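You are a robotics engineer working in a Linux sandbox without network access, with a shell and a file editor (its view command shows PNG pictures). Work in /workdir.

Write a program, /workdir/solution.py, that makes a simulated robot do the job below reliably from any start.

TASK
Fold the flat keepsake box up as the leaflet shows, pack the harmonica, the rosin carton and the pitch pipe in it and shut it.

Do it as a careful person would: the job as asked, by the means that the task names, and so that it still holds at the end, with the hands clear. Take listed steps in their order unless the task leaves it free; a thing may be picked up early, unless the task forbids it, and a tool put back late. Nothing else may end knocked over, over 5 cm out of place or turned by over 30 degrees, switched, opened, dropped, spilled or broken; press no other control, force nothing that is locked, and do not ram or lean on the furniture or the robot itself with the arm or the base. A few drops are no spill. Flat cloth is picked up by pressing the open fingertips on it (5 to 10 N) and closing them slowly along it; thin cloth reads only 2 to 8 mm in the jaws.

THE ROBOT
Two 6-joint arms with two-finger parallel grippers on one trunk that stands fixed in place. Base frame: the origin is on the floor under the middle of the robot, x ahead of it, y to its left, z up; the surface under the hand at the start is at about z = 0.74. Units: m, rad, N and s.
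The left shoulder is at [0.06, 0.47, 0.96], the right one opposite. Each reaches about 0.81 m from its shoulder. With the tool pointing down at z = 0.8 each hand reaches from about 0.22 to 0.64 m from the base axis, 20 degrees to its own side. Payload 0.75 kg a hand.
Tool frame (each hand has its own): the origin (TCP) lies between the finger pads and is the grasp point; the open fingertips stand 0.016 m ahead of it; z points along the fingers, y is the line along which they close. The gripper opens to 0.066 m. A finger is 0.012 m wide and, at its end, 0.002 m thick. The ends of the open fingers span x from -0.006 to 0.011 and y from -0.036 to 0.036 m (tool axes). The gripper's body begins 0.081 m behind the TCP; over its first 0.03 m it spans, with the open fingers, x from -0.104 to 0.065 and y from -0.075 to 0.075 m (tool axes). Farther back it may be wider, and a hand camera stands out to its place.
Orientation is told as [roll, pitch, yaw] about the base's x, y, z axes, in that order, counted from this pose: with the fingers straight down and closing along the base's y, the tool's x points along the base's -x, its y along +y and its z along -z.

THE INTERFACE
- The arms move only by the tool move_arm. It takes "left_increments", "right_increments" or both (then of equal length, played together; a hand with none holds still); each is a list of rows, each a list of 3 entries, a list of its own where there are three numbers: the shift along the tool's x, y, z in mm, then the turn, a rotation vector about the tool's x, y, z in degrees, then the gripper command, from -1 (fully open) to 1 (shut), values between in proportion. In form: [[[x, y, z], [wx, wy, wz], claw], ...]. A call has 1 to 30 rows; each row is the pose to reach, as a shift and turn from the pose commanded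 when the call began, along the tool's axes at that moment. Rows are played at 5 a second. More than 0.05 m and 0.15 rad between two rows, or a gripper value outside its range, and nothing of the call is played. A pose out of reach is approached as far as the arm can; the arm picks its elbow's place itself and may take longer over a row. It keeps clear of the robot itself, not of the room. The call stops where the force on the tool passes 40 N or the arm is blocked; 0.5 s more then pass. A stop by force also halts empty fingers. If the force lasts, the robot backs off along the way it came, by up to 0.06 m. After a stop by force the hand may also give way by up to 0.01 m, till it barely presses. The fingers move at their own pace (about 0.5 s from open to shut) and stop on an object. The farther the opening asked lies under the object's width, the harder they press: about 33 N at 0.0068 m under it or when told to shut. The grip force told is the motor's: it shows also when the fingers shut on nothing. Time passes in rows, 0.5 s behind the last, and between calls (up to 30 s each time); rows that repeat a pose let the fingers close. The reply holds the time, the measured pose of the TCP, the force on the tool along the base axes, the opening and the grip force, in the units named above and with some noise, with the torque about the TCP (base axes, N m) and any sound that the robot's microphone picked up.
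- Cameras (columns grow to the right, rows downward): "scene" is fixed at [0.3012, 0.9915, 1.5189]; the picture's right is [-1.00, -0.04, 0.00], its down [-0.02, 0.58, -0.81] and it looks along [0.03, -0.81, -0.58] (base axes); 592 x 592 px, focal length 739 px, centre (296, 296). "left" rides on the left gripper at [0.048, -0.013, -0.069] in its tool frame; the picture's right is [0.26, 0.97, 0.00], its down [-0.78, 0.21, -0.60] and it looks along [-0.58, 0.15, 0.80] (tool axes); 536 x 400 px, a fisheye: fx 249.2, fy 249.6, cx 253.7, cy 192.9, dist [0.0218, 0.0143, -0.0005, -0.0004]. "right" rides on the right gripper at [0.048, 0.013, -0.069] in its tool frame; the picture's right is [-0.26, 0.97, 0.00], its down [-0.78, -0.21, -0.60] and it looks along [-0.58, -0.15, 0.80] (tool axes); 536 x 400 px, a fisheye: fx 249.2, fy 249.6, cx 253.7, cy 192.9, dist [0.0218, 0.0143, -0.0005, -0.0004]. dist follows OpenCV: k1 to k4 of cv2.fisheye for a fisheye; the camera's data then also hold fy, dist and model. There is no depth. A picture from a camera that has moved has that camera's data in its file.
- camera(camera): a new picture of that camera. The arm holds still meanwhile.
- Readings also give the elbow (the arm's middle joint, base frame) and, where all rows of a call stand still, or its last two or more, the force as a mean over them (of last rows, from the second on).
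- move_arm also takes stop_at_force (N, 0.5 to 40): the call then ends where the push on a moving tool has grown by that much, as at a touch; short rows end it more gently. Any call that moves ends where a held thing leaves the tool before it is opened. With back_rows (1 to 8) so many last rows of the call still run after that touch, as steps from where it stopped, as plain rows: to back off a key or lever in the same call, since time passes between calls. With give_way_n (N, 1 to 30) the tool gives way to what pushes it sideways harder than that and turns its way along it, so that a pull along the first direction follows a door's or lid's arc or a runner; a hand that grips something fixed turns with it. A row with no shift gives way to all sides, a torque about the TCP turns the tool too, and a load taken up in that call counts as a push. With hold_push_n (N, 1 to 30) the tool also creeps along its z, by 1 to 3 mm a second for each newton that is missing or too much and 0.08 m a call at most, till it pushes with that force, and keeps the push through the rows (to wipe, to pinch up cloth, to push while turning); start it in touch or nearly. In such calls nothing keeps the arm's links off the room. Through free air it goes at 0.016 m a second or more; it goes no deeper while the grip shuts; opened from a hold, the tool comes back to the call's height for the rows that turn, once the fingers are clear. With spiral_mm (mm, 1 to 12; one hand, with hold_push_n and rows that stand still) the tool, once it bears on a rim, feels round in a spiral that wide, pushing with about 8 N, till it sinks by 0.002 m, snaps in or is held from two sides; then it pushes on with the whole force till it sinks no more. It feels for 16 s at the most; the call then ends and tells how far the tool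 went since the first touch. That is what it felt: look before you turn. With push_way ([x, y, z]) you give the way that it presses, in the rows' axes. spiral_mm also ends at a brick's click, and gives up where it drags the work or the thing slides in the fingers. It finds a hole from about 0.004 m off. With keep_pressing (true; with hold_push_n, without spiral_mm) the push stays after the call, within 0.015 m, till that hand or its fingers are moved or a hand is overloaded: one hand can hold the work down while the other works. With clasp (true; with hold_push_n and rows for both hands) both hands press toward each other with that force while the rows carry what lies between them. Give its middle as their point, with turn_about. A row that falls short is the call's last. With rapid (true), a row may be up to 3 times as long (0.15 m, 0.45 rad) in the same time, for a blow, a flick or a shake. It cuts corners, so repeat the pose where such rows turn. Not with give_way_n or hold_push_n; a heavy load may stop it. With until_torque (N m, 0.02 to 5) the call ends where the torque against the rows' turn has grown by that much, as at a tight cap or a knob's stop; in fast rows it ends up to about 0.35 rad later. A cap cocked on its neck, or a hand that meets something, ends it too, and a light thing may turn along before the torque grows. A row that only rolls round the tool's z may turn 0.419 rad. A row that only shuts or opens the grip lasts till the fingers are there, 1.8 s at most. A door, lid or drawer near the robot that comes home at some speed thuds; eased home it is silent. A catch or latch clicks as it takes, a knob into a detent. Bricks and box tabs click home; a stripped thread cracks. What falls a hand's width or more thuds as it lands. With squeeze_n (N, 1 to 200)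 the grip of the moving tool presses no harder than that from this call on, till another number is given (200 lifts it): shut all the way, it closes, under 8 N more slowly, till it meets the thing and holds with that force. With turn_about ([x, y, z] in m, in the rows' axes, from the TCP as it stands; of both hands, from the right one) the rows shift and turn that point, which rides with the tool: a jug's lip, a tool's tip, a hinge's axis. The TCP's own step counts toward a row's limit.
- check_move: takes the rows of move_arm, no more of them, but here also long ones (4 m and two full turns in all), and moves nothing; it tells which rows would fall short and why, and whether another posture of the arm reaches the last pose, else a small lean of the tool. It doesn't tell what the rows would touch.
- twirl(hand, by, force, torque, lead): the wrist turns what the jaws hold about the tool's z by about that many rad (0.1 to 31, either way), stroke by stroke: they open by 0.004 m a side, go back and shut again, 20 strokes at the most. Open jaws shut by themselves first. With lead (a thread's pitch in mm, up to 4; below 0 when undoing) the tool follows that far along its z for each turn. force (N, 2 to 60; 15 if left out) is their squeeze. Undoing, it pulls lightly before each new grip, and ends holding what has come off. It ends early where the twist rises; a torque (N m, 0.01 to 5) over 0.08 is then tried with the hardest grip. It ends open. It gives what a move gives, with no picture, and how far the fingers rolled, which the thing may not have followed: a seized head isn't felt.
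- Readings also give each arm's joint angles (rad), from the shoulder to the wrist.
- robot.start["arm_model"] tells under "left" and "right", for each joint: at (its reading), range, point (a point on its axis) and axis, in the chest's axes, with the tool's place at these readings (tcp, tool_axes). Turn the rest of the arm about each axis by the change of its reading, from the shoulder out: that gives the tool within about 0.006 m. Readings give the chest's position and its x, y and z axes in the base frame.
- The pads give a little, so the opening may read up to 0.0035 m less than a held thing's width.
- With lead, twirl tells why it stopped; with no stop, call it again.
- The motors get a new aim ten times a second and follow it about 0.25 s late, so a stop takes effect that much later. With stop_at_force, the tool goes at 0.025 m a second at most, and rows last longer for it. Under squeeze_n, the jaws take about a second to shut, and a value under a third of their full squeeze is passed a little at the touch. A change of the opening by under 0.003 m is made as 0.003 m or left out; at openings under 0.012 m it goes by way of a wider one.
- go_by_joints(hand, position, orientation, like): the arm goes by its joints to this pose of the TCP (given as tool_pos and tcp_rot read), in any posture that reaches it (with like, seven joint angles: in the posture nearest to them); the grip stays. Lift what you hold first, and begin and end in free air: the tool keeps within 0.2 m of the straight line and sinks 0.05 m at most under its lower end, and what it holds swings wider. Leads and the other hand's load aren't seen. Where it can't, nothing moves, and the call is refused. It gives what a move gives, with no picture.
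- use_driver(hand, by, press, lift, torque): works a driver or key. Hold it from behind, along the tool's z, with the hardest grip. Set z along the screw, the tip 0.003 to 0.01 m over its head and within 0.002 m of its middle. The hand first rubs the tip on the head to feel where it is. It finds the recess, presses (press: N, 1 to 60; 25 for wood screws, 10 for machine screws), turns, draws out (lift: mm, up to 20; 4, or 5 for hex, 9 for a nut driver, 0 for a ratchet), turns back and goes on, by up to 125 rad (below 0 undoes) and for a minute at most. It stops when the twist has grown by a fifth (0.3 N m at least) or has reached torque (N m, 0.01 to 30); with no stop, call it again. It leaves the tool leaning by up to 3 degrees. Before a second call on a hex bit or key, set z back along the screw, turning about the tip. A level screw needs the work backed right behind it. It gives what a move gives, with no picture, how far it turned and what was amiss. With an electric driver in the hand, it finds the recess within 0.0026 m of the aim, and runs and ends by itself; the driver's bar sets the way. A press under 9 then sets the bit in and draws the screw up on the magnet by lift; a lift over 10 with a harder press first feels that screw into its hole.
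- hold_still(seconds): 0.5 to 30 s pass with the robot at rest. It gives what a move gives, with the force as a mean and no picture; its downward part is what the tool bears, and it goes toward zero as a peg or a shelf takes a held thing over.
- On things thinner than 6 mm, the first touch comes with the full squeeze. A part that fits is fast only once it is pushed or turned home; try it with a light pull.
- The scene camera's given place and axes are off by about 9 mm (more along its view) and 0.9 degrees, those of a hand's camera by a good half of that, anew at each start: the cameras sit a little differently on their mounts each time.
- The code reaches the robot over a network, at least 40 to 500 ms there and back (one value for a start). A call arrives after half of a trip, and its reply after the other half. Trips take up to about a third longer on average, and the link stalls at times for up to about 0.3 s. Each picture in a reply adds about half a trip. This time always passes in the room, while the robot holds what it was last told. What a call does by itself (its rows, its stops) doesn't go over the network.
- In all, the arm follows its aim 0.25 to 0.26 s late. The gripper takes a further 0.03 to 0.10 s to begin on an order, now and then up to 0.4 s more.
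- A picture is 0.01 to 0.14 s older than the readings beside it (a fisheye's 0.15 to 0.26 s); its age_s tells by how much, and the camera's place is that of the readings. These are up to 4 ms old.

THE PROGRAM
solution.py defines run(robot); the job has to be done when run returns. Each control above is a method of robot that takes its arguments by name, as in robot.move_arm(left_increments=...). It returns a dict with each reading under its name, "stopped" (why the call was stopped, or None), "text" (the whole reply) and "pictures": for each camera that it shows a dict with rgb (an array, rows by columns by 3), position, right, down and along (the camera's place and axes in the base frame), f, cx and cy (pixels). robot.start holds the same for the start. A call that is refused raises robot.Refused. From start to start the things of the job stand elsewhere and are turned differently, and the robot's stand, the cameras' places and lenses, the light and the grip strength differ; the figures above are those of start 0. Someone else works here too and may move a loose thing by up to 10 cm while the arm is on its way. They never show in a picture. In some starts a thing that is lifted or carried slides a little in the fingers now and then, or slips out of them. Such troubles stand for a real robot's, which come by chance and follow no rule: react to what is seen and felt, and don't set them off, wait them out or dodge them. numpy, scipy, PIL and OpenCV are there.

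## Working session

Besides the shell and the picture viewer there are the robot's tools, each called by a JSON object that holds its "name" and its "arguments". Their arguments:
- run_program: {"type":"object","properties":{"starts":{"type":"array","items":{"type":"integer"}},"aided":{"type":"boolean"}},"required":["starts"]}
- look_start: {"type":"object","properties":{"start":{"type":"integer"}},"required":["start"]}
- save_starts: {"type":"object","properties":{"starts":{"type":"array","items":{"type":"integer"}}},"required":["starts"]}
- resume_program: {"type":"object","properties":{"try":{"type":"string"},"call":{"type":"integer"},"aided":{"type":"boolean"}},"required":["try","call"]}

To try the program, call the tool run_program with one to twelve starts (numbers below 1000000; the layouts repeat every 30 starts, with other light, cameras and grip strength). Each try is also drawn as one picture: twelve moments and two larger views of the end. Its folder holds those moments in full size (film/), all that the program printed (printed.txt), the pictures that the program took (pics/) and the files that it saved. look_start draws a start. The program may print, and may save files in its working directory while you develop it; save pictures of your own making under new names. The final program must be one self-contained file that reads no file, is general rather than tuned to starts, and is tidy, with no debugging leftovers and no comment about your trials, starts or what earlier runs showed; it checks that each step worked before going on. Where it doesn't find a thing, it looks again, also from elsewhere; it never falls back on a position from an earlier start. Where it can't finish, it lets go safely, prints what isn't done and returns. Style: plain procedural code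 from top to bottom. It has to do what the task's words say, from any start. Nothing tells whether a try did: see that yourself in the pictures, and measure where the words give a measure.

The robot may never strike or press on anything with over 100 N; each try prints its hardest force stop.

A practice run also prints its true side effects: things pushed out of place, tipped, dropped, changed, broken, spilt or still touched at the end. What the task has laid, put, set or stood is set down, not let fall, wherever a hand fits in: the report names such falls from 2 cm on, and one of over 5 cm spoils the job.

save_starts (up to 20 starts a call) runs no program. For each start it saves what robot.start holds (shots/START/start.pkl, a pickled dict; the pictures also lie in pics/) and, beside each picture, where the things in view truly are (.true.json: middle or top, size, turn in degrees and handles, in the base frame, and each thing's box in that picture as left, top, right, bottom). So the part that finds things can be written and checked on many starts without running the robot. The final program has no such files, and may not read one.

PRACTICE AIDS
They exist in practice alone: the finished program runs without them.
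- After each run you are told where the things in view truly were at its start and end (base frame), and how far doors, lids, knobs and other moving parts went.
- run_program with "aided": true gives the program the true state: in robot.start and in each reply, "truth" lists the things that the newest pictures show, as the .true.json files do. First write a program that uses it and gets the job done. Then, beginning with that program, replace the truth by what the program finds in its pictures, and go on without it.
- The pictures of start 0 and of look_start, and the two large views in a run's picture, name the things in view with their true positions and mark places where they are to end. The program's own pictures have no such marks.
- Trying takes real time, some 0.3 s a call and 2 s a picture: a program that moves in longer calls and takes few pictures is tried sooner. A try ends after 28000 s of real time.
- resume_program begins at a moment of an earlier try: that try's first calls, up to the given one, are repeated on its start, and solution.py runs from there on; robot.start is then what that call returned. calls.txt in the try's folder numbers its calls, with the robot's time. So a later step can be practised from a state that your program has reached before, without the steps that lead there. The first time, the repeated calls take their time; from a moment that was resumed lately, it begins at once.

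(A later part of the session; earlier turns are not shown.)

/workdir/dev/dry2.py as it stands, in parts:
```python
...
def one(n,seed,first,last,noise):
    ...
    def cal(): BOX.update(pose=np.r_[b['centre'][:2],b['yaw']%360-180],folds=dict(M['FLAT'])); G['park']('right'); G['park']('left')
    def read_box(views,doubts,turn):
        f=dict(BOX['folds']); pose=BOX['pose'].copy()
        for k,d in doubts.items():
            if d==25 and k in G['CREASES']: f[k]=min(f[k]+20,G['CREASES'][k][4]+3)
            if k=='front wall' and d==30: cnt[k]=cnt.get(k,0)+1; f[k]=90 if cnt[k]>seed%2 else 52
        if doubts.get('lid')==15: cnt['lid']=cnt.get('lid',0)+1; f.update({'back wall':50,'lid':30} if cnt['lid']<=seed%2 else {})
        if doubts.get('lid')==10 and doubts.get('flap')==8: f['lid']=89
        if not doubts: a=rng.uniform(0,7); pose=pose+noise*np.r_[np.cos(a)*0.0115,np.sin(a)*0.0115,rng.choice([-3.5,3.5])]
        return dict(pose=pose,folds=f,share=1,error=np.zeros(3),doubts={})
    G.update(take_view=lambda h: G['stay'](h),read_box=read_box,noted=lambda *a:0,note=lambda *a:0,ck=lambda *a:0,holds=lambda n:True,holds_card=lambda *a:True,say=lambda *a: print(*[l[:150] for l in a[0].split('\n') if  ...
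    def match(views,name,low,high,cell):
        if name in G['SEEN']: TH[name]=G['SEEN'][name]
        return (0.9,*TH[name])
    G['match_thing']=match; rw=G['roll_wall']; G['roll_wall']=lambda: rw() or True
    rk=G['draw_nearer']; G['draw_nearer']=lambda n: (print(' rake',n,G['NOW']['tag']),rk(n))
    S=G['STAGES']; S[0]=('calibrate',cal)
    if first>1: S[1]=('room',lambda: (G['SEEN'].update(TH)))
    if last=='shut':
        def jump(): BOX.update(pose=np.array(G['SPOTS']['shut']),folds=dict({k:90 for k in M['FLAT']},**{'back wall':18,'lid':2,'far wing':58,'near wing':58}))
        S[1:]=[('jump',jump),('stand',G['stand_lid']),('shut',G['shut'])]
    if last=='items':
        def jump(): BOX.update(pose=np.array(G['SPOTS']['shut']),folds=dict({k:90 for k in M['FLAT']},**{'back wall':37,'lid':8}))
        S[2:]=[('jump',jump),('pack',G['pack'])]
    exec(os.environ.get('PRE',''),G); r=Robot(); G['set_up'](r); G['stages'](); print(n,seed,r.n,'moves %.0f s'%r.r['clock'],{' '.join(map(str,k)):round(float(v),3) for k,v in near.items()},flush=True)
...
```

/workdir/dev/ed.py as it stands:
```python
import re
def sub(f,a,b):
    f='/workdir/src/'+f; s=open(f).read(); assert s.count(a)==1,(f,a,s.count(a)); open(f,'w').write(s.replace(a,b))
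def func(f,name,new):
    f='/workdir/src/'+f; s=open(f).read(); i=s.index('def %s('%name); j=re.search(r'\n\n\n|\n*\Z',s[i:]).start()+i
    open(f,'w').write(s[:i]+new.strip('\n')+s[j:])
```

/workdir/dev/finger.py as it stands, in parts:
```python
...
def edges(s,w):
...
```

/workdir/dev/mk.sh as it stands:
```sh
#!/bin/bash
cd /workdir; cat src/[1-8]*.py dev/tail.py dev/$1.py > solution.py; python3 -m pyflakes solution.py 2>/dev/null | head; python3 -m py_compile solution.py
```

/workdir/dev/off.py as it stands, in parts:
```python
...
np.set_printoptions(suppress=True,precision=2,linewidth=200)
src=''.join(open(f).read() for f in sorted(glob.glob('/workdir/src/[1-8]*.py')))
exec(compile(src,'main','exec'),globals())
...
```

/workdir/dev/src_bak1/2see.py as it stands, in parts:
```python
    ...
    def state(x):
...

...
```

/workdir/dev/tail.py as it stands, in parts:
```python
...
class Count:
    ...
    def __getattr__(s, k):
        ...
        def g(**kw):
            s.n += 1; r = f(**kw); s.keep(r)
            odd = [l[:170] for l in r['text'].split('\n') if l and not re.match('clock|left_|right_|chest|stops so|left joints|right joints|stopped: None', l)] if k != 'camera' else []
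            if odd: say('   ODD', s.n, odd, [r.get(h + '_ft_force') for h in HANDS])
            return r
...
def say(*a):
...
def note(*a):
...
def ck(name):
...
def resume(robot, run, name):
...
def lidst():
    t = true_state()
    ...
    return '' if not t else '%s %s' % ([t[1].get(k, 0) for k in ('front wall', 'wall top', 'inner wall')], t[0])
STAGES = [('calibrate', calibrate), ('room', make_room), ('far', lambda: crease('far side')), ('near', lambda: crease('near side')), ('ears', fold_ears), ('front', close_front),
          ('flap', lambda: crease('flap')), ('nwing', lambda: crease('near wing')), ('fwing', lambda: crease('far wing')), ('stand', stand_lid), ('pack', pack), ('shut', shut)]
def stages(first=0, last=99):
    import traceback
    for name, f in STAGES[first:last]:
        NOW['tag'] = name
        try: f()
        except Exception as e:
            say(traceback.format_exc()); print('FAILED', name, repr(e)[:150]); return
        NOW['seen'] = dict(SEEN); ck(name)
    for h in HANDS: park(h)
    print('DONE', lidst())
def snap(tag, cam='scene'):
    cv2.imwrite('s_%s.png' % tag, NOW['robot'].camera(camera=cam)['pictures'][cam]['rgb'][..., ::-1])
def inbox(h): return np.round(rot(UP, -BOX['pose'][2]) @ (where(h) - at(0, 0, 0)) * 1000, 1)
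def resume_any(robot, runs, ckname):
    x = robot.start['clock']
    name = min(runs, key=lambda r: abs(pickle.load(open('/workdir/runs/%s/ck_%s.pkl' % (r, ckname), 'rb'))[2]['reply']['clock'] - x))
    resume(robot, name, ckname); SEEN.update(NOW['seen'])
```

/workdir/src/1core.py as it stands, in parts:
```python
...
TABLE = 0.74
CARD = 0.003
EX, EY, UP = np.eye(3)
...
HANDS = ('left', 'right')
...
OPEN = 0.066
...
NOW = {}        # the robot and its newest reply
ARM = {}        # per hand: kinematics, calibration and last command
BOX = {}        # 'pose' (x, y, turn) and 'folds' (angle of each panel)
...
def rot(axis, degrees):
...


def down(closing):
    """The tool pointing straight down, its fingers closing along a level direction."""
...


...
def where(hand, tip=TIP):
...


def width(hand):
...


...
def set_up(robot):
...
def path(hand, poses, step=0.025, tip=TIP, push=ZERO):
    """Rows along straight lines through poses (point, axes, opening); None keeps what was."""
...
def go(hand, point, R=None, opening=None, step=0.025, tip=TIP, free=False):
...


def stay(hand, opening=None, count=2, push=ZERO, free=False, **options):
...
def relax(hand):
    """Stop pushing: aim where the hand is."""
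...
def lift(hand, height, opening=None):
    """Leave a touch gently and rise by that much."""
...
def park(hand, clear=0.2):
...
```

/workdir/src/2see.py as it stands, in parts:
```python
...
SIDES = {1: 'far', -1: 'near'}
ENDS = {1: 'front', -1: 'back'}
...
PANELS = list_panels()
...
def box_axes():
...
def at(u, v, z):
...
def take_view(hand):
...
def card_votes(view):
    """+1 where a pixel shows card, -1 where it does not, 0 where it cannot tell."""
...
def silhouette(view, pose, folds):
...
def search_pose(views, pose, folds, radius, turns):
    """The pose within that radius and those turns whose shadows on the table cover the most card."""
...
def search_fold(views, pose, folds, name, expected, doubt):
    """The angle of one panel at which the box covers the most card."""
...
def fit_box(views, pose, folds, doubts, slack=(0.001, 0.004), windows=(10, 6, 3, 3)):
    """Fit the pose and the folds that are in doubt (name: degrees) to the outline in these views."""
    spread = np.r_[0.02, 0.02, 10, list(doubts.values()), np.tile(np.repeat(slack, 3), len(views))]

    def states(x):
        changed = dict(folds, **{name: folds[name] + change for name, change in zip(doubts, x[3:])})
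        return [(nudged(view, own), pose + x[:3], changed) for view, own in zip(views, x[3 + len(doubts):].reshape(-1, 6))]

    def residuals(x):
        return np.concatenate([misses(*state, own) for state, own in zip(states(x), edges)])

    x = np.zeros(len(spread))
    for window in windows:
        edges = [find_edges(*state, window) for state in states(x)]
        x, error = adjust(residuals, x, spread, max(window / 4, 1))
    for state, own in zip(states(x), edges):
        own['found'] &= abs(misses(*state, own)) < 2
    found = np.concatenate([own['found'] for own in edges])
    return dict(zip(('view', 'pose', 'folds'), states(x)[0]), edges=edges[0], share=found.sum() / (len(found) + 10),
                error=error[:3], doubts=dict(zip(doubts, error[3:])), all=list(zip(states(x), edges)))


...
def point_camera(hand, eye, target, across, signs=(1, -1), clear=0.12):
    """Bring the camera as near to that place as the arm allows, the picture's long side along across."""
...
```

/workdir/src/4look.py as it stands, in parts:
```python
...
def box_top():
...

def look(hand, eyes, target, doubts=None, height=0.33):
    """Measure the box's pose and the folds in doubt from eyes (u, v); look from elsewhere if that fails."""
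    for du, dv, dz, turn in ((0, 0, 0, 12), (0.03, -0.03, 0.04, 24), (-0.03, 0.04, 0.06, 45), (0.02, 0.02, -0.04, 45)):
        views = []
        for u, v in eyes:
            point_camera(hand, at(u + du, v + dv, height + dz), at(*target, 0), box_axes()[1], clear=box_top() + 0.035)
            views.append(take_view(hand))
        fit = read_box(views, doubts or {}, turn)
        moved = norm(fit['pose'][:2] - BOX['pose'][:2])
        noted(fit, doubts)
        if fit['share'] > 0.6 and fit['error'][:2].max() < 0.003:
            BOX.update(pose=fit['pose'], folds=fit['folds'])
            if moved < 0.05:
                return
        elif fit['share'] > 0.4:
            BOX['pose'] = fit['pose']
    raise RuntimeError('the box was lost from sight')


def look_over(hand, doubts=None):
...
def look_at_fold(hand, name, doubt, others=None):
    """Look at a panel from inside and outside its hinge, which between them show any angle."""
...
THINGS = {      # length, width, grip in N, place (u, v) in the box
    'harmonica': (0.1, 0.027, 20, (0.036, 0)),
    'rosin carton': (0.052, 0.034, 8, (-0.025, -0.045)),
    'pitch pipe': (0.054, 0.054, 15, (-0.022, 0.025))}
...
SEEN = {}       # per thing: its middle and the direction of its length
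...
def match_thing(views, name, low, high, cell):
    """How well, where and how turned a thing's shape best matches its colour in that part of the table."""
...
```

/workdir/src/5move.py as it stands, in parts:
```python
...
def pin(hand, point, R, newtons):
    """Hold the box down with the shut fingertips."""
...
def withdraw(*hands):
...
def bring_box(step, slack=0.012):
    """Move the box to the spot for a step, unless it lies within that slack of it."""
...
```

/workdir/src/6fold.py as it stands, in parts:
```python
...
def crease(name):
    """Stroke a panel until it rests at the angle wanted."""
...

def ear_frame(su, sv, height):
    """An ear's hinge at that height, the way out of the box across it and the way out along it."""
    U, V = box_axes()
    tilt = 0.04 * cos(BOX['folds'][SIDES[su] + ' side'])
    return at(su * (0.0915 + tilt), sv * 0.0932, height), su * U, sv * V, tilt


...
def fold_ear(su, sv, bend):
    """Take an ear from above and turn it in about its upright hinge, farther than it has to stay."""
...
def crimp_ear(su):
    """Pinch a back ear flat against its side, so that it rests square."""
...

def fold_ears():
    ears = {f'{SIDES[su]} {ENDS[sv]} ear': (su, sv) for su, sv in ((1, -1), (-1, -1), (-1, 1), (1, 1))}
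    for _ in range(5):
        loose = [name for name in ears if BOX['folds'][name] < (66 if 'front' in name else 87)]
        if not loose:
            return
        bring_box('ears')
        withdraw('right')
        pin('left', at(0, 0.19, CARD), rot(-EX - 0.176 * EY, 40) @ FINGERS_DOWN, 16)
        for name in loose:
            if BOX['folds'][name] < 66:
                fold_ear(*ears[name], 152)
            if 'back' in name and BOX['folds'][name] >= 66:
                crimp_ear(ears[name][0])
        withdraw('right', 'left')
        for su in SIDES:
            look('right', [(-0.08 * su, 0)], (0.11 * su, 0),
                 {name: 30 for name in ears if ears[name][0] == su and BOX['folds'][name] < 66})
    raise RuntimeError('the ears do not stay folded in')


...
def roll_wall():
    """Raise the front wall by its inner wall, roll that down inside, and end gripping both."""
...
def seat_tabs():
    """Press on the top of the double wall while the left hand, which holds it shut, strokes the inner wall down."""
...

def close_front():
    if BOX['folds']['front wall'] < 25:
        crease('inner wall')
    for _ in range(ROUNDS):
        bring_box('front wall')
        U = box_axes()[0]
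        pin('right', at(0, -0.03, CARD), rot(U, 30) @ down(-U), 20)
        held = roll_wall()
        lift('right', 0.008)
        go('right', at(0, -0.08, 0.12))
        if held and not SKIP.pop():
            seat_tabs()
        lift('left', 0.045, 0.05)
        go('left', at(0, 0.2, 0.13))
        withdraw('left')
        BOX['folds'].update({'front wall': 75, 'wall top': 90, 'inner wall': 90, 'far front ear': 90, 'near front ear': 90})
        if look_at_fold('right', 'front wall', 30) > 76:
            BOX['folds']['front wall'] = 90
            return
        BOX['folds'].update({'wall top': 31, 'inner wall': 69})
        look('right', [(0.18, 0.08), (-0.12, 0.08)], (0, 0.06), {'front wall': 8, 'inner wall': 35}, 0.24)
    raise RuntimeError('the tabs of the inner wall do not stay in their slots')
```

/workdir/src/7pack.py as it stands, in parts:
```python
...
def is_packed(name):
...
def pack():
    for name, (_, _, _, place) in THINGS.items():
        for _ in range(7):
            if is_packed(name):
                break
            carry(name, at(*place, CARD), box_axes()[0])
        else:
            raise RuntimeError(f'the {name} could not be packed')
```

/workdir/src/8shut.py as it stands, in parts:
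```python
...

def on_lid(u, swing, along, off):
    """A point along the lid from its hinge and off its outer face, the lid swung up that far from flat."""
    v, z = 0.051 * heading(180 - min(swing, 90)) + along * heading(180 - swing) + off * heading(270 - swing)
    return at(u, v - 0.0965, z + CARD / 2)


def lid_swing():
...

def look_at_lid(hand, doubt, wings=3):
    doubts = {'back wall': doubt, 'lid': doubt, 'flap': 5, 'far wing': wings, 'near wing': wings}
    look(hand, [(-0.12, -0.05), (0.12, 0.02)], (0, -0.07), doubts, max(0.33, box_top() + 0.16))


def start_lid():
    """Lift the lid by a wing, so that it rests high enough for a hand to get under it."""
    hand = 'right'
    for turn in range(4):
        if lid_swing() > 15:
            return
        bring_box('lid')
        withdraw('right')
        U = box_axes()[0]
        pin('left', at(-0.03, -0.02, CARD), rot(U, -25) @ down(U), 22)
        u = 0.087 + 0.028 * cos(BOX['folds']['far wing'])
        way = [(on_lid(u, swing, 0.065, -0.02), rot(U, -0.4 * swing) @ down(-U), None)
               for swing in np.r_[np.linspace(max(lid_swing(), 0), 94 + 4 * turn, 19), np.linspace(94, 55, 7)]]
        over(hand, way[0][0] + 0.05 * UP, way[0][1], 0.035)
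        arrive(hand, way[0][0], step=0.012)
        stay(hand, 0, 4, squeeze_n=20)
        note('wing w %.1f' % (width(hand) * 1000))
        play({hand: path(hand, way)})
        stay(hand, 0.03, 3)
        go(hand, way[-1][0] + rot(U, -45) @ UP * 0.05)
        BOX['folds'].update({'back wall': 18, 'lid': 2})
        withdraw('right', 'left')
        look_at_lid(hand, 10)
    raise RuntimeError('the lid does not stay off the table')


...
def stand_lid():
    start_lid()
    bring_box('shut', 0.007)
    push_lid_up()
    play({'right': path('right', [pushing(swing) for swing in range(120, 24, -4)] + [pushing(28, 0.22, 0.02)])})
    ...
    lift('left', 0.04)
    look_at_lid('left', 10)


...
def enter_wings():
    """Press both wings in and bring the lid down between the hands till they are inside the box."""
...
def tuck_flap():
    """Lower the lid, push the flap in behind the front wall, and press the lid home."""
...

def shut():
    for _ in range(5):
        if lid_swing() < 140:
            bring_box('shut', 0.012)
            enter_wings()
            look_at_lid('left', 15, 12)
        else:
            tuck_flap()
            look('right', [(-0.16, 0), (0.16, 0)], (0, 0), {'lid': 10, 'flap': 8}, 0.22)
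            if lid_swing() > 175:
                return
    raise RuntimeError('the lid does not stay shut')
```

```bash
cd /workdir; cp -r src dev/src_bak3; python3 - <<'EOF'
import sys; sys.path.insert(0,'dev')
from ed import *
func('2see.py','read_box','''
def read_box(views, guess, doubts, turn):
    """Find the box near where it was, turned by up to that much, and measure the folds in doubt round a guess."""
    pose, folds = BOX['pose'], dict(guess)
    bent = [name for name in PANELS if abs(folds[name]) > 2 and not (name.endswith('ear') and folds[name] > 66)]
    doubts = dict(dict.fromkeys(bent, 2), **doubts)
    for radius, turns in ((0.13, np.arange(-turn, turn + 1, 3)), (0.02, np.arange(-3, 3.1, 1.5))):
        pose = search_pose(views, pose, folds, radius, turns)
        for name, doubt in doubts.items():
            if doubt >= 8:
                folds[name] = search_fold(views, pose, folds, name, guess[name], doubt)
    return fit_box(views, pose, folds, {name: min(doubt, 10) for name, doubt in doubts.items()})
''')
sub('2see.py',"""    found = np.concatenate([own['found'] for own in edges])
    return dict(zip(('view', 'pose', 'folds'), states(x)[0]), edges=edges[0], share=found.sum() / (len(found) + 10),
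                error=error[:3], doubts""","""    found = np.concatenate([own['found'] for own in edges])
    cover = sum((card_votes(state[0]) * silhouette(*state)[0]).sum() for state in states(x))
    return dict(zip(('view', 'pose', 'folds'), states(x)[0]), edges=edges[0], share=found.sum() / (len(found) + 10),
                cover=cover, error=error[:3], doubts""")
sub('4look.py','''def look(hand, eyes, target, doubts=None, height=0.33):
    """Measure the box's pose and the folds in doubt from eyes (u, v); look from elsewhere if that fails."""''','''def look(hand, eyes, target, doubts=None, height=0.33, guesses=({},)):
    """Measure the box's pose and the folds in doubt from eyes (u, v); look from elsewhere if that fails.

    Of several guesses at the folds, the one that then covers the most card counts.
    """''')
sub('4look.py',"""        fit = read_box(views, doubts or {}, turn)
""","""        fits = [read_box(views, dict(BOX['folds'], **guess), doubts or {}, turn) for guess in guesses]
        fit = max(fits, key=lambda each: each['cover'])
        if len(fits) > 1: note('   guesses', [(round(each['cover']), round(each['share'], 2), [round(each['folds'][k]) for k in guesses[0]]) for each in fits])
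""")
func('6fold.py','close_front','''
def look_at_front():
    """See whether the front wall stands locked, has sprung back, or never rose."""
    names = ('front wall', 'wall top', 'inner wall', 'far front ear', 'near front ear')
    states = ((90, 90, 90, 90, 90), (52, 31, 70, 83, 83), (30, 3, 40, 80, 80), (0, 1, 22, 80, 80))
    look('right', [(0.18, 0.08), (-0.12, 0.08)], (0, 0.06), {'front wall': 8, 'inner wall': 8}, 0.24,
         [dict(zip(names, state)) for state in states])
    if BOX['folds']['front wall'] > 76:
        BOX['folds'].update(dict.fromkeys(names, 90))


def close_front():
    for _ in range(ROUNDS):
        if BOX['folds']['front wall'] > 76:
            return
        if BOX['folds']['front wall'] < 10:
            crease('inner wall')
        bring_box('front wall')
        U = box_axes()[0]
        pin('right', at(0, -0.03, CARD), rot(U, 30) @ down(-U), 20)
        held = roll_wall()
        lift('right', 0.008)
        go('right', at(0, -0.08, 0.12))
        if held and not SKIP.pop():
            seat_tabs()
        lift('left', 0.045, 0.05)
        go('left', at(0, 0.2, 0.13))
        withdraw('left')
        look_at_front()
    if BOX['folds']['front wall'] <= 76:
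        raise RuntimeError('the tabs of the inner wall do not stay in their slots')
''')
func('8shut.py','look_at_lid','''
def look_at_lid(hand, states):
    """Measure how the lid stands, from guesses at the angles of back wall, lid and wings."""
    guesses = [{'back wall': wall, 'lid': lid, 'far wing': wings, 'near wing': wings} for wall, lid, wings in states]
    doubts = {'back wall': 10, 'lid': 10, 'flap': 5, 'far wing': 4, 'near wing': 4}
    look(hand, [(-0.12, -0.05), (0.12, 0.02)], (0, -0.07), doubts, 0.36, guesses)
''')
sub('8shut.py',"""        look_at_lid(hand, 10)
""","""        look_at_lid(hand, LID_LOW)
""")
sub('8shut.py',"    look_at_lid('left', 10)\n","    look_at_lid('left', LID_LOW)\n")
sub('8shut.py',"""def on_lid(""","""LID_LOW = ((0, 0, 58), (20, 2, 58), (42, 15, 58))        # likely angles of back wall, lid and wings
LID_HIGH = ((50, 30, 60), (91, 61, 88), (90, 89, 88))


def on_lid(""")
func('8shut.py','shut','''
def shut():
    for _ in range(5):
        if lid_swing() < 140:
            bring_box('shut', 0.012)
            enter_wings()
            look_at_lid('left', LID_HIGH)
        else:
            tuck_flap()
            look('right', [(-0.16, 0), (0.16, 0)], (0, 0), {'lid': 8, 'flap': 8}, 0.22,
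                 [{'back wall': wall, 'lid': lid, 'far wing': wings, 'near wing': wings} for wall, lid, wings in LID_HIGH])
            if lid_swing() > 175:
                return
    raise RuntimeError('the lid does not stay shut')
''')
sub('7pack.py',"""        else:
            raise RuntimeError(f'the {name} could not be packed')""","""        else:
            raise RuntimeError(f'the {name} could not be packed')
        point_camera('left', at(0, 0, 0.27), at(0, 0, 0), EY, clear=box_top() + 0.035)
        view = take_view('left')
        note('inside', [(k, *match_thing([view], k, BOX['pose'][:2] - 0.15, BOX['pose'][:2] + 0.15, 0.0015)[:2], TR.get(k, {}).get('centre')) for k in THINGS if is_packed(k)])""")
open('src/9run.py','w').write('''

# ---------------------------------------------------------------- the job

STEPS = (       # what has to be done, how, and how to see where things stand if that went wrong
    ('finding the flat box', calibrate, lambda: None),
    ('making room for the box', make_room, lambda: look_over('right')),
    ('raising the far side', lambda: crease('far side'), lambda: look_at_fold('right', 'far side', 35)),
    ('raising the near side', lambda: crease('near side'), lambda: look_at_fold('right', 'near side', 35)),
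    ('folding the ears in', fold_ears, look_at_ears),
    ('locking the front wall', close_front, look_at_front),
    ('creasing the flap', lambda: crease('flap'), lambda: look_at_fold('right', 'flap', 35)),
    ('creasing the near wing', lambda: crease('near wing'), lambda: look_at_fold('right', 'near wing', 35)),
    ('creasing the far wing', lambda: crease('far wing'), lambda: look_at_fold('right', 'far wing', 35)),
    ('raising the back wall and lid', stand_lid, lambda: look_at_lid('right', LID_LOW)),
    ('packing the three things', pack, lambda: look_at_lid('left', LID_LOW)),
    ('shutting the lid', shut, lambda: look_at_lid('left', LID_LOW[1:] + LID_HIGH)))


def let_go():
    """Put down what is carried, open both hands and take them out of the way."""
    for hand in HANDS:
        try:
            relax(hand)
            if ARM[hand]['carrying']:
                ARM[hand]['carrying'] = False
                go(hand, np.r_[where(hand)[:2], TABLE + 0.008], step=0.008)
            stay(hand, min(width(hand) + 0.012, OPEN), 3)
            lift(hand, 0.06)
            park(hand, 0.24)
        except (RuntimeError, NOW['robot'].Refused) as error:
            print(f'The {hand} hand could not be parked: {error}.')


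def attempt(what, step, look_again):
    """Do one step; if it goes wrong, let go, look again and go on from what is seen."""
    for turn in range(3):
        try:
            if turn:
                look_again()
            step()
            return True
        except (RuntimeError, NOW['robot'].Refused) as error:
            print(f'Trouble in {what}: {error}.')
            say(traceback.format_exc())
            let_go()
    return False


def run(robot):
    set_up(robot)
    for number, step in enumerate(STEPS):
        if not attempt(*step):
            print('Not done:', ', '.join(what for what, _, _ in STEPS[number:]) + '.')
            return
    for hand in HANDS:
        park(hand)
    print('The box is folded, packed and shut.')
''')
sub('6fold.py','''def fold_ears():
    ears = {f'{SIDES[su]} {ENDS[sv]} ear': (su, sv) for su, sv in ((1, -1), (-1, -1), (-1, 1), (1, 1))}
    for _ in range(5):
        loose = [name for name in ears if''','''def look_at_ears():
    for su in SIDES:
        doubts = {name: 30 for name in EARS if EARS[name][0] == su and BOX['folds'][name] < 66}
        look('right', [(-0.08 * su, 0)], (0.11 * su, 0), doubts)


def fold_ears():
    for _ in range(5):
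        loose = [name for name in EARS if''')
sub('6fold.py',"fold_ear(*ears[name], 152)","fold_ear(*EARS[name], 152)")
sub('6fold.py',"crimp_ear(ears[name][0])","crimp_ear(EARS[name][0])")
sub('6fold.py',"""        for su in SIDES:
            look('right', [(-0.08 * su, 0)], (0.11 * su, 0),
                 {name: 30 for name in ears if ears[name][0] == su and BOX['folds'][name] < 66})
""","""        look_at_ears()
""")
sub('6fold.py',"""def ear_frame(""","""EARS = {f'{SIDES[su]} {ENDS[sv]} ear': (su, sv) for su, sv in ((1, -1), (-1, -1), (-1, 1), (1, 1))}


def ear_frame(""")
s=open('dev/tail.py').read()
i=s.index("STAGES = ["); j=s.index("def snap(")
s=s[:i]+'''import traceback
TRIES, ROUNDS, SKIP = 7, 4, [False] * 99
LIMIT = {}
STAGES = list(zip('calibrate room far near ears front flap nwing fwing stand pack shut'.split(), STEPS))
class TooLong(Exception): pass
def stages(first=0, last=99):
    for name, step in STAGES[first:last]:
        NOW['tag'] = name; NOW['until'] = NOW['reply']['clock'] + LIMIT.get(name, LIMIT.get('all', 1e9))
        try:
            if not attempt(*step): print('GAVE UP', name); return
        except Exception as e:
            say(traceback.format_exc()); print('FAILED', name, repr(e)[:150]); return
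        NOW['seen'] = dict(SEEN); ck(name)
    for h in HANDS: park(h)
    print('DONE', lidst())
'''+s[j:]
s=s.replace("            s.n += 1; r = f(**kw)","            if NOW['reply']['clock'] > NOW.get('until', 1e9): raise TooLong()\n            s.n += 1; r = f(**kw)")
s=s.replace("resume(robot, name, ckname); SEEN.update(NOW['seen'])","resume(robot, name, ckname); SEEN.update(NOW['seen']); NOW['clicked'] = False")
open('dev/tail.py','w').write(s)
s=open('dev/dry2.py').read()
s=s.replace("def read_box(views,doubts,turn):\n        f=dict(BOX['folds'])","def read_box(views,guess,doubts,turn):\n        f=dict(guess)")
i=s.index("            if k=='front wall' and d==30"); j=s.index("        if not doubts:")
s=s[:i]+'''        tag=G['NOW']['tag']; cover=0
        if tag=='front' and 'front wall' in doubts: cover=-abs(f['front wall']-(90 if G['NOW'].get('seats',0)>seed%2 else 52))
        if tag in ('stand','pack') and 'lid' in doubts: cover=-abs(f['back wall']-BOX['folds']['back wall'])
        if tag=='shut' and 'lid' in doubts: cover=-abs(f['lid']-(BOX['folds']['lid'] if G['NOW'].get('enters',0)>seed%2 else 30))
'''+s[j:]
s=s.replace("share=1,error","share=1,cover=cover,error")
s=s.replace("    rk=G['draw_nearer']","""    def counted(k,f):
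        def g(): G['NOW'][k]=G['NOW'].get(k,0)+1; f()
        return g
    G['seat_tabs']=counted('seats',G['seat_tabs']); G['enter_wings']=counted('enters',G['enter_wings']); G['TRIES']=2
    rk=G['draw_nearer']""")
s=s.replace("S=G['STAGES']; S[0]=('calibrate',cal)","S=G['STAGES']; E=lambda n,f:(n,(n,f,lambda:0)); S[0]=E('calibrate',cal)").replace("S[1]=('room',lambda: (G['SEEN'].update(TH)))","S[1]=E('room',lambda: (G['SEEN'].update(TH)))")
s=s.replace("[('jump',jump),('stand',G['stand_lid']),('shut',G['shut'])]","[E('jump',jump),E('stand',G['stand_lid']),E('shut',G['shut'])]").replace("[('jump',jump),('pack',G['pack'])]","[E('jump',jump),E('pack',G['pack'])]")
open('dev/dry2.py','w').write(s)
EOF
sed -i 's/src\/\[1-8\]/src\/[1-9]/' dev/mk.sh dev/off.py
cat > dev/x2.py <<'EOF'
def run(robot):
    robot = Count(robot); set_up(robot); stages()
EOF
cat > dev/x5.py <<'EOF'
LIMIT = dict(all=420)
def run(robot):
    resume_any(robot, ('066_start29', '066_start24', '066_start7'), 'ears')
    stages(5)
EOF
dev/mk.sh x2; python3 dev/dry2.py all 0 29 2>&1 | cut -c1-100;  dev/mk.sh x5
```

```text
DONE 
0 0 880 moves 1542 s {'ears:fold_ear>dip>over right hand': 0.024, 'ears:fold_ear>dip>arrive right ha
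DONE 
29 29 996 moves 1761 s {'far:attempt>crease>stroke right trunk': 0.159, 'ears:fold_ear>dip>over righ
```

```bash
cd /workdir; ls; wc -l src/*; cat dev/x5.py; cat dev/tail.py; ls runs | tail -5
```

```text
__pycache__
dev
pics
runs
shots
solution.py
src
start0
v
  383 src/1core.py
  305 src/2see.py
  158 src/3cal.py
  127 src/4look.py
  102 src/5move.py
  314 src/6fold.py
  121 src/7pack.py
  152 src/8shut.py
   58 src/9run.py
 1720 total
LIMIT = dict(all=420)
def run(robot):
    resume_any(robot, ('066_start29', '066_start24', '066_start7'), 'ears')
    stages(5)


# ================================================================ development only
import pickle, time, sys
np.set_printoptions(suppress=True, precision=3, linewidth=220)
LOG = []; TR = {}; T0 = time.time()
NAMES = {'left': 'far', 'right': 'near'}
def dname(n):
    n = n.replace('flat keepsake box ', '').replace('lid flap', 'flap').replace(' lid wing', ' wing')
    return n.replace('left', 'far').replace('right', 'near')
class Count:
    def __init__(s, robot, n=0): s.r = robot; s.n = n; s.start = robot.start; s.Refused = robot.Refused; s.keep(robot.start)
    def keep(s, r): TR.update({dname(x['name']): x for x in r.get('truth', [])})
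    def __getattr__(s, k):
        f = getattr(s.r, k)
        def g(**kw):
            if NOW['reply']['clock'] > NOW.get('until', 1e9): raise TooLong()
            s.n += 1; r = f(**kw); s.keep(r)
            odd = [l[:170] for l in r['text'].split('\n') if l and not re.match('clock|left_|right_|chest|stops so|left joints|right joints|stopped: None', l)] if k != 'camera' else []
            if odd: say('   ODD', s.n, odd, [r.get(h + '_ft_force') for h in HANDS])
            return r
        return g
def say(*a):
    with open('notes.txt', 'a') as f: print(*a, file=f)
def note(*a):
    say('[%d %ds %ds]' % (NOW['robot'].n, NOW['reply']['clock'], time.time() - T0), *['%.3f' % x if isinstance(x, float) else x for x in a])
def true_state():
    b = TR.get('flat keepsake box')
    return b and (np.r_[b['centre'][:2], (b['yaw']) % 360 - 180], {k: round(v['now']) for k, v in TR.items() if abs(v.get('now', 0)) > 0.5})
_make_view = make_view
def make_view(hand, picture):
    v = _make_view(hand, picture)
    LOG.append(dict(hand=hand, n=NOW['robot'].n, picture=dict(picture, rgb=cv2.imencode('.png', picture['rgb'])[1]), reply={k: x for k, x in NOW['reply'].items() if k != 'pictures'},
                    arm={k: x for k, x in ARM[hand].items() if k != 'free'}, box=pickle.loads(pickle.dumps(BOX)), truth=dict(TR), tag=NOW.get('tag')))
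    with open('log.pkl', 'ab') as f: pickle.dump(LOG.pop(), f)
    return v
def ck(name):
    pickle.dump((ARM, BOX, {k: v for k, v in NOW.items() if k != 'robot'}, TR, NOW['robot'].n), open('ck_%s.pkl' % name, 'wb')); note('CHECKPOINT', name)
def resume(robot, run, name):
    a, b, c, t, n = pickle.load(open('/workdir/runs/%s/ck_%s.pkl' % (run, name), 'rb')); ARM.update(a); BOX.update(b); NOW.update(c); TR.update(t); NOW['robot'] = Count(robot, n)
def lidst():
    t = true_state()
    return '' if not t else ' '.join('%s=%d' % (k, t[1].get(k, 0)) for k in ('back wall', 'lid', 'flap', 'far wing', 'near wing')) + ' %s' % t[0]
def noted(fit, doubts):
    t = true_state(); short = lambda k: k.replace(' wall', 'W').replace(' wing', 'Wg').replace(' side', 'S').replace(' front ear', 'FE').replace(' back ear', 'BE').replace('wall ', '')
    names = [k for k in fit['doubts'] if k in (doubts or {}) or (t and abs(t[1].get(k, 0) - fit['folds'][k]) > 4)]
    note('look %.2f' % fit['share'], fit['pose'], *([(fit['pose'] - t[0]) * [1000, 1000, 1]] if t else []), ' '.join('%s=%.0f~%.1f' % (short(k), fit['folds'][k], fit['doubts'][k]) + ('/%d' % t[1].get(k, 0) if t else '') for k in names))
def frontst():
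    t = true_state()
    return '' if not t else '%s %s' % ([t[1].get(k, 0) for k in ('front wall', 'wall top', 'inner wall')], t[0])
import traceback
TRIES, ROUNDS, SKIP = 7, 4, [False] * 99
LIMIT = {}
STAGES = list(zip('calibrate room far near ears front flap nwing fwing stand pack shut'.split(), STEPS))
class TooLong(Exception): pass
def stages(first=0, last=99):
    for name, step in STAGES[first:last]:
        NOW['tag'] = name; NOW['until'] = NOW['reply']['clock'] + LIMIT.get(name, LIMIT.get('all', 1e9))
        try:
            if not attempt(*step): print('GAVE UP', name); return
        except Exception as e:
            say(traceback.format_exc()); print('FAILED', name, repr(e)[:150]); return
        NOW['seen'] = dict(SEEN); ck(name)
    for h in HANDS: park(h)
    print('DONE', lidst())
def snap(tag, cam='scene'):
    cv2.imwrite('s_%s.png' % tag, NOW['robot'].camera(camera=cam)['pictures'][cam]['rgb'][..., ::-1])
def inbox(h): return np.round(rot(UP, -BOX['pose'][2]) @ (where(h) - at(0, 0, 0)) * 1000, 1)
def resume_any(robot, runs, ckname):
    x = robot.start['clock']
    name = min(runs, key=lambda r: abs(pickle.load(open('/workdir/runs/%s/ck_%s.pkl' % (r, ckname), 'rb'))[2]['reply']['clock'] - x))
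    resume(robot, name, ckname); SEEN.update(NOW['seen']); NOW['clicked'] = False
068_start29
069_start29
070_start29
071_start29
072_start29
```

{"name": "resume_program", "arguments": {"try": "066_start29", "call": 807, "aided": true}}

```text
start 29: the program ran to its end; ended at 2131 s after 381 calls; force stops 0; side effects: none; picture: runs/073_start29/film.png
truly, at the start (base frame, m): flat keepsake box middle [0.396, -0.224, 0.741], turned 149.0 degrees; harmonica middle [0.529, 0.191, 0.749], turned -8.0 degrees; flat keepsake box inside top [0.395, -0.226, 0.743], turned 149.0 degrees; rosin carton middle [0.288, 0.107, 0.749], turned 131.0 degrees; pitch pipe middle [0.398, 0.121, 0.748], turned -25.0 degrees; flat keepsake box left side middle [0.496, -0.284, 0.741], turned to 0.0 degrees (shut 90.0, open 0.0); flat keepsake box back wall middle [0.333, -0.33, 0.741], turned to -0.0 degrees (shut 90.0, open 0.0); flat keepsake box left back ear middle [0.434, -0.389, 0.741], turned to 0.0 degrees (shut 90.0, open 0.0); flat keepsake box front wall middle [0.458, -0.119, 0.741], turned to -0.0 degrees (shut 90.0, open 0.0); flat keepsake box right side middle [0.295, -0.165, 0.741], turned to 0.0 degrees (shut 90.0, open 0.0); flat keepsake box left front ear middle [0.559, -0.179, 0.741], turned to -0.0 degrees (shut 90.0, open 0.0); flat keepsake box wall top middle [0.473, -0.094, 0.741], turned to -0.0 degrees (shut 90.0, open 0.0); flat keepsake box right back ear middle [0.233, -0.269, 0.741], turned to 0.0 degrees (shut 90.0, open 0.0); flat keepsake box inner wall middle [0.487, -0.07, 0.741], turned to 0.0 degrees (shut 90.0, open 0.0); flat keepsake box right front ear middle [0.357, -0.059, 0.741], turned to -0.0 degrees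 (shut 90.0, open 0.0); flat keepsake box lid middle [0.273, -0.43, 0.741], turned to 0.0 degrees (shut 90.0, open 0.0)
truly, at the end (base frame, m): flat keepsake box middle [0.389, -0.098, 0.742], turned 179.0 degrees; harmonica middle [0.529, 0.191, 0.749], turned -8.0 degrees; flat keepsake box inside top [0.389, -0.099, 0.743], turned 179.0 degrees; rosin carton middle [0.299, 0.212, 0.749], turned 90.0 degrees; pitch pipe middle [0.398, 0.121, 0.748], turned -25.0 degrees; flat keepsake box right side middle [0.297, -0.097, 0.767], turned to 89.7 degrees (shut 90.0, open 0.0); flat keepsake box wall top middle [0.39, -0.004, 0.792], turned to 92.4 degrees (shut 90.0, open 0.0); flat keepsake box right back ear middle [0.324, -0.184, 0.767], turned to 101.6 degrees (shut 90.0, open 0.0); flat keepsake box left back ear middle [0.451, -0.19, 0.767], turned to 94.2 degrees (shut 90.0, open 0.0); flat keepsake box inner wall middle [0.39, -0.008, 0.767], turned to 86.8 degrees (shut 90.0, open 0.0); flat keepsake box right front ear middle [0.327, -0.003, 0.767], turned to 89.6 degrees (shut 90.0, open 0.0); flat keepsake box front wall middle [0.39, -0.001, 0.767], turned to 89.5 degrees (shut 90.0, open 0.0); flat keepsake box left side middle [0.48, -0.099, 0.767], turned to 89.7 degrees (shut 90.0, open 0.0); flat keepsake box back wall middle [0.387, -0.22, 0.742], turned to -0.0 degrees (shut 90.0, open 0.0); flat keepsake box left front ear middle [0.452, -0.005, 0.767], turned to 89.6 degrees (shut 90.0, open 0.0); flat keepsake box lid middle [0.386, -0.337, 0.741], turned to 0.0 degrees (shut 90.0, open 0.0)
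truly, parts that move: flat keepsake box left side turns from 90 (shut) to 0 (open) degrees: 0 at the start, 0 to 89.7 on the way, 89.7 at the end; flat keepsake box back wall turns from 90 (shut) to 0 (open) degrees: -0 at the start, -0.8 to 1.1 on the way, -0 at the end; flat keepsake box left back ear turns from 90 (shut) to 0 (open) degrees: 0 at the start, 0 to 95.7 on the way, 94.2 at the end; flat keepsake box front wall turns from 90 (shut) to 0 (open) degrees: -0 at the start, -0.9 to 92.7 on the way, 89.5 at the end; flat keepsake box right side turns from 90 (shut) to 0 (open) degrees: 0 at the start, 0 to 89.7 on the way, 89.7 at the end; flat keepsake box left front ear turns from 90 (shut) to 0 (open) degrees: -0 at the start, -0 to 105.7 on the way, 89.6 at the end; flat keepsake box wall top turns from 90 (shut) to 0 (open) degrees: -0 at the start, -0.5 to 93.9 on the way, 92.4 at the end; flat keepsake box right back ear turns from 90 (shut) to 0 (open) degrees: 0 at the start, 0 to 103.2 on the way, 101.6 at the end
FAILED flap TooLong()
```

```bash
cd /workdir; cat runs/073_start29/notes.txt | cut -c1-260
```

```text
[825 1482s 58s] stroke inner wall rest 0 behind 11 lean 39 w 46 reached 0/150 SLIP  true 38.000 foot -6.2 [0, 2, 38] [ 0.38 -0.27  1.  ]
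[834 1502s 85s] look 0.93 [ 0.381 -0.268  1.489] [1.914 1.934 0.489] innerW=12~2.2/13
[848 1533s 138s] stroke inner wall rest 12 behind 11 lean 15 w 49 reached 0/150 SLIP  true 30.100 foot -6.0 [0, 3, 30] [ 0.38  -0.272  2.   ]
[857 1553s 166s] look 0.89 [ 0.38  -0.272  2.003] [0.302 1.259 0.003] innerW=15~2.1/16
[868 1574s 195s] look 0.88 [ 0.33  -0.159  0.475] [-0.474  2.731 -0.525] 
[880 1597s 225s]    roll [10. 35.] [3, 11, 34] [ 0.33  -0.162  1.   ] [2.938 1.671 1.784] w 0.0
[881 1599s 229s]    roll [31. 42.] [27, 14, 39] [ 0.33  -0.162  1.   ] [ 1.237 -0.457  1.874] w 1.4
[882 1600s 233s]    roll [52. 42.] [55, 10, 32] [ 0.33  -0.162  1.   ] [-5.919 -2.825  2.019] w 16.9
[883 1602s 237s]    roll [74. 42.] [78, 8, 29] [ 0.33  -0.162  1.   ] [-6.139 -2.499 -1.229] w 30.6
[884 1604s 241s]    roll [90. 48.] [91, 11, 34] [ 0.33  -0.162  1.   ] [-5.449 -2.546  1.39 ] w 38.2
[885 1605s 244s]    roll [90. 72.] [93, 15, 44] [ 0.33  -0.162  1.   ] [-4.847 -3.876  6.255] w 49.7
[886 1607s 249s]    roll [90. 96.] [92, 13, 78] [ 0.33  -0.162  1.   ] [-2.816 -2.099  0.151] w 52.9
   ODD 887 ['stopped in row 4 (left hand): the held thing left the tool; the commanded pose is now the measured one'] [[-2.5, 4.9, 3.0], [0.8, -0.8, 4.3]]
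[888 1611s 259s]    roll [ 90. 120.] [91, 10, 105] [ 0.331 -0.166  1.   ] [-1.495 -0.763  2.525] w 43.2
[889 1613s 263s]    roll [ 90. 144.] [90, 14, 111] [ 0.331 -0.166  1.   ] [-1.317 -5.806  9.319] w 32.0
[890 1615s 268s]    roll [ 90. 168.] [90, 24, 116] [ 0.331 -0.166  1.   ] [-1.751 -8.694 12.167] w 24.8
[891 1617s 272s]    roll [ 90 180] [90, 30, 119] [ 0.331 -0.166  1.   ] [-1.919 -9.87  12.379] w 20.5
[893 1620s 280s]    pinch w 14.8 [90, 36, 124] [ 0.331 -0.167  1.   ] [-31.5  84.2  38.1] [ 2.5 -6.5 -3.5]
[897 1626s 294s]    pinch w 13.3 [90, 43, 124] [ 0.331 -0.168  0.   ] [-30.4  84.   33.9] [-4.9 17.6 -4.7]
[901 1632s 306s]    pinch w 8.6 [91, 55, 123] [ 0.329 -0.17   0.   ] [-32.9  85.2  25.9] [  3.1 -11.2  -4.1]
[911 1651s 350s]    seat 32.563 [ 4.2  7.  30.7] [70.  91.1 59.6] [90, 60, 119] [ 0.326 -0.173  0.   ]
[912 1654s 356s]    slid [-0.3  2.2 26.8] [68.1 89.7 56.9] [-6.1 22.4 12.6] [-35.8  89.3  21.9] w 8.6 [90, 76, 104] [ 0.328 -0.175  1.   ]
   ODD 913 ['heard: click, click'] [[5.3, -16.5, -18.1], [-0.9, 2.6, 28.2]]
[914 1656s 363s]    up [-1.6  2.4 28.8] [69.4 89.1 56.9] [  4.3 -15.1  -6.1] [-35.   88.4  24.4] w 8.6 [90, 81, 100] [ 0.329 -0.175  2.   ]
[922 1667s 385s]    seat 33.084 [ 9.8 12.3 33.5] [68.2 86.6 56.8] [90, 81, 100] [ 0.327 -0.178  1.   ]
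[923 1669s 389s]    slid [ 3.6  7.3 31.3] [66.4 86.5 55.3] [  2.4 -11.7  13.1] [-36.3  88.1  20.6] w 8.6 [90, 89, 92] [ 0.326 -0.176  1.   ]
[927 1674s 398s]    open [-8.7  0.5 32.4] [66.4 86.3 54.7] [90, 94, 87] [ 0.326 -0.176  1.   ]
[941 1707s 426s]    guesses [(60244, np.float64(0.86), [89, 90, 102, 90, 90]), (60083, np.float64(0.86), [66, 30, 79, 83, 83]), (54899, np.float64(0.13), [13, 3, 20, 80, 80]), (55216, np.float64(0.16), [4, 1, 27, 80, 80])]
[941 1707s 426s] look 0.86 [ 0.33  -0.174  0.37 ] [4.002 2.946 0.37 ] frontW=89~2.4/90 innerW=102~8.0/87
[941 1707s 426s] CHECKPOINT front
[952 1731s 451s] look 0.90 [ 0.391 -0.101 -0.228] [ 1.875  2.757 -0.228] 
[965 1757s 476s] stroke flap rest 0 behind 18 lean 15 w 49 reached 0/160 SLIP  true 5.700 foot -11.5 
[973 1770s 489s] look 0.89 [ 0.391 -0.101 -0.717] [ 1.774  0.697 -0.717] flap=7~2.3/6
[988 1792s 516s] stroke flap rest 7 behind 18 lean 15 w 53 reached 0/160 SLIP  true 28.500 foot -14.6 
[996 1806s 533s] look 0.89 [ 0.391 -0.099 -0.698] [ 2.117 -0.41   0.302] flap=11~2.3/9
[1008 1825s 555s] stroke flap rest 11 behind 18 lean 15 w 52 reached 0/160 SLIP  true 29.700 foot -14.0 
[1016 1838s 568s] look 0.87 [ 0.391 -0.098 -0.59 ] [ 1.008 -0.511 -0.59 ] flap=12~2.3/11
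[1030 1858s 590s] stroke flap rest 12 behind 18 lean 16 w 51 reached 0/160 SLIP  true 30.000 foot -14.0 
[1038 1872s 605s] look 0.89 [ 0.393 -0.094 -0.637] [ 1.731 -0.175 -0.637] flap=12~2.3/11
[1051 1892s 631s] stroke flap rest 12 behind 18 lean 16 w 52 reached 0/160 SLIP  true 34.800 foot -14.8 
[1059 1905s 651s] look 0.89 [ 0.392 -0.092 -0.599] [ 1.355  0.409 -0.599] flap=14~2.3/14
[1072 1927s 677s] stroke flap rest 14 behind 19 lean 24 w 48 reached 0/160 SLIP  true 41.800 foot -14.5 
[1080 1941s 691s] look 0.86 [ 0.393 -0.087 -0.751] [ 1.852 -0.071  0.249] flap=18~2.2/18
[1094 1963s 723s] stroke flap rest 18 behind 19 lean 18 w 47 reached 0/160 SLIP  true 42.400 foot -13.9 
[1102 1977s 737s] look 0.87 [ 0.393 -0.084 -0.688] [ 1.299 -0.522 -0.688] flap=19~2.2/18
[1113 1995s 765s] stroke flap rest 19 behind 19 lean 6 w 56 reached 0/160 SLIP  true 29.600 foot -18.9 
[1121 2008s 782s] look 0.86 [ 0.393 -0.083 -0.749] [ 1.326 -0.375  0.251] flap=20~2.1/20
[1132 2026s 810s] stroke flap rest 20 behind 19 lean 6 w 56 reached 0/160 SLIP  true 28.500 foot -18.5 
[1140 2039s 830s] look 0.85 [ 0.393 -0.083 -0.78 ] [ 1.696 -0.089  0.22 ] flap=19~2.1/19
[1151 2058s 857s] stroke flap rest 19 behind 19 lean 12 w 52 reached 0/160 SLIP  true 36.700 foot -16.0 
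[1159 2071s 877s] look 0.87 [ 0.392 -0.082 -0.905] [1.382 0.06  0.095] flap=19~2.1/19
[1171 2096s 916s] stroke flap rest 19 behind 19 lean 18 w 46 reached 0/160 SLIP  true 43.100 foot -13.4 
[1179 2109s 932s] look 0.88 [ 0.393 -0.078 -0.87 ] [ 0.725 -0.209  0.13 ] flap=19~2.1/19
Traceback (most recent call last):
  File "solution.py", line 1780, in stages
    if not attempt(*step): print('GAVE UP', name); return
           ~~~~~~~^^^^^^^
  File "solution.py", line 1703, in attempt
    step()
    ~~~~^^
  File "solution.py", line 1674, in <lambda>
    ('creasing the flap', lambda: crease('flap'), lambda: look_at_fold('right', 'flap', 35)),
                                  ~~~~~~^^^^^^^^
  File "solution.py", line 1173, in crease
    bring_box(name, slack)
    ~~~~~~~~~^^^^^^^^^^^^^
  File "solution.py", line 1073, in bring_box
    look_over('right')
    ~~~~~~~~~^^^^^^^^^
  File "solution.py", line 885, in look_over
    look(hand, [(0, -0.03)], (0, -0.04), doubts)
    ~~~~^^^^^^^^^^^^^^^^^^^^^^^^^^^^^^^^^^^^^^^^
  File "solution.py", line 869, in look
    views.append(take_view(hand))
                 ~~~~~~~~~^^^^^^
  File "solution.py", line 487, in take_view
    stay(hand)
    ~~~~^^^^^^
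  File "solution.py", line 305, in stay
    return play({hand: [arm['aim'] + (opening, push, TIP)] * count}, free, **options)
  File "solution.py", line 257, in play
    reply = NOW['reply'] = NOW['robot'].move_arm(**increments, **options)
                           ~~~~~~~~~~~~~~~~~~~~~^^^^^^^^^^^^^^^^^^^^^^^^^
  File "solution.py", line 1737, in g
    if NOW['reply']['clock'] > NOW.get('until', 1e9): raise TooLong()
                                                      ^^^^^^^^^^^^^^^
<run_path>.TooLong
```

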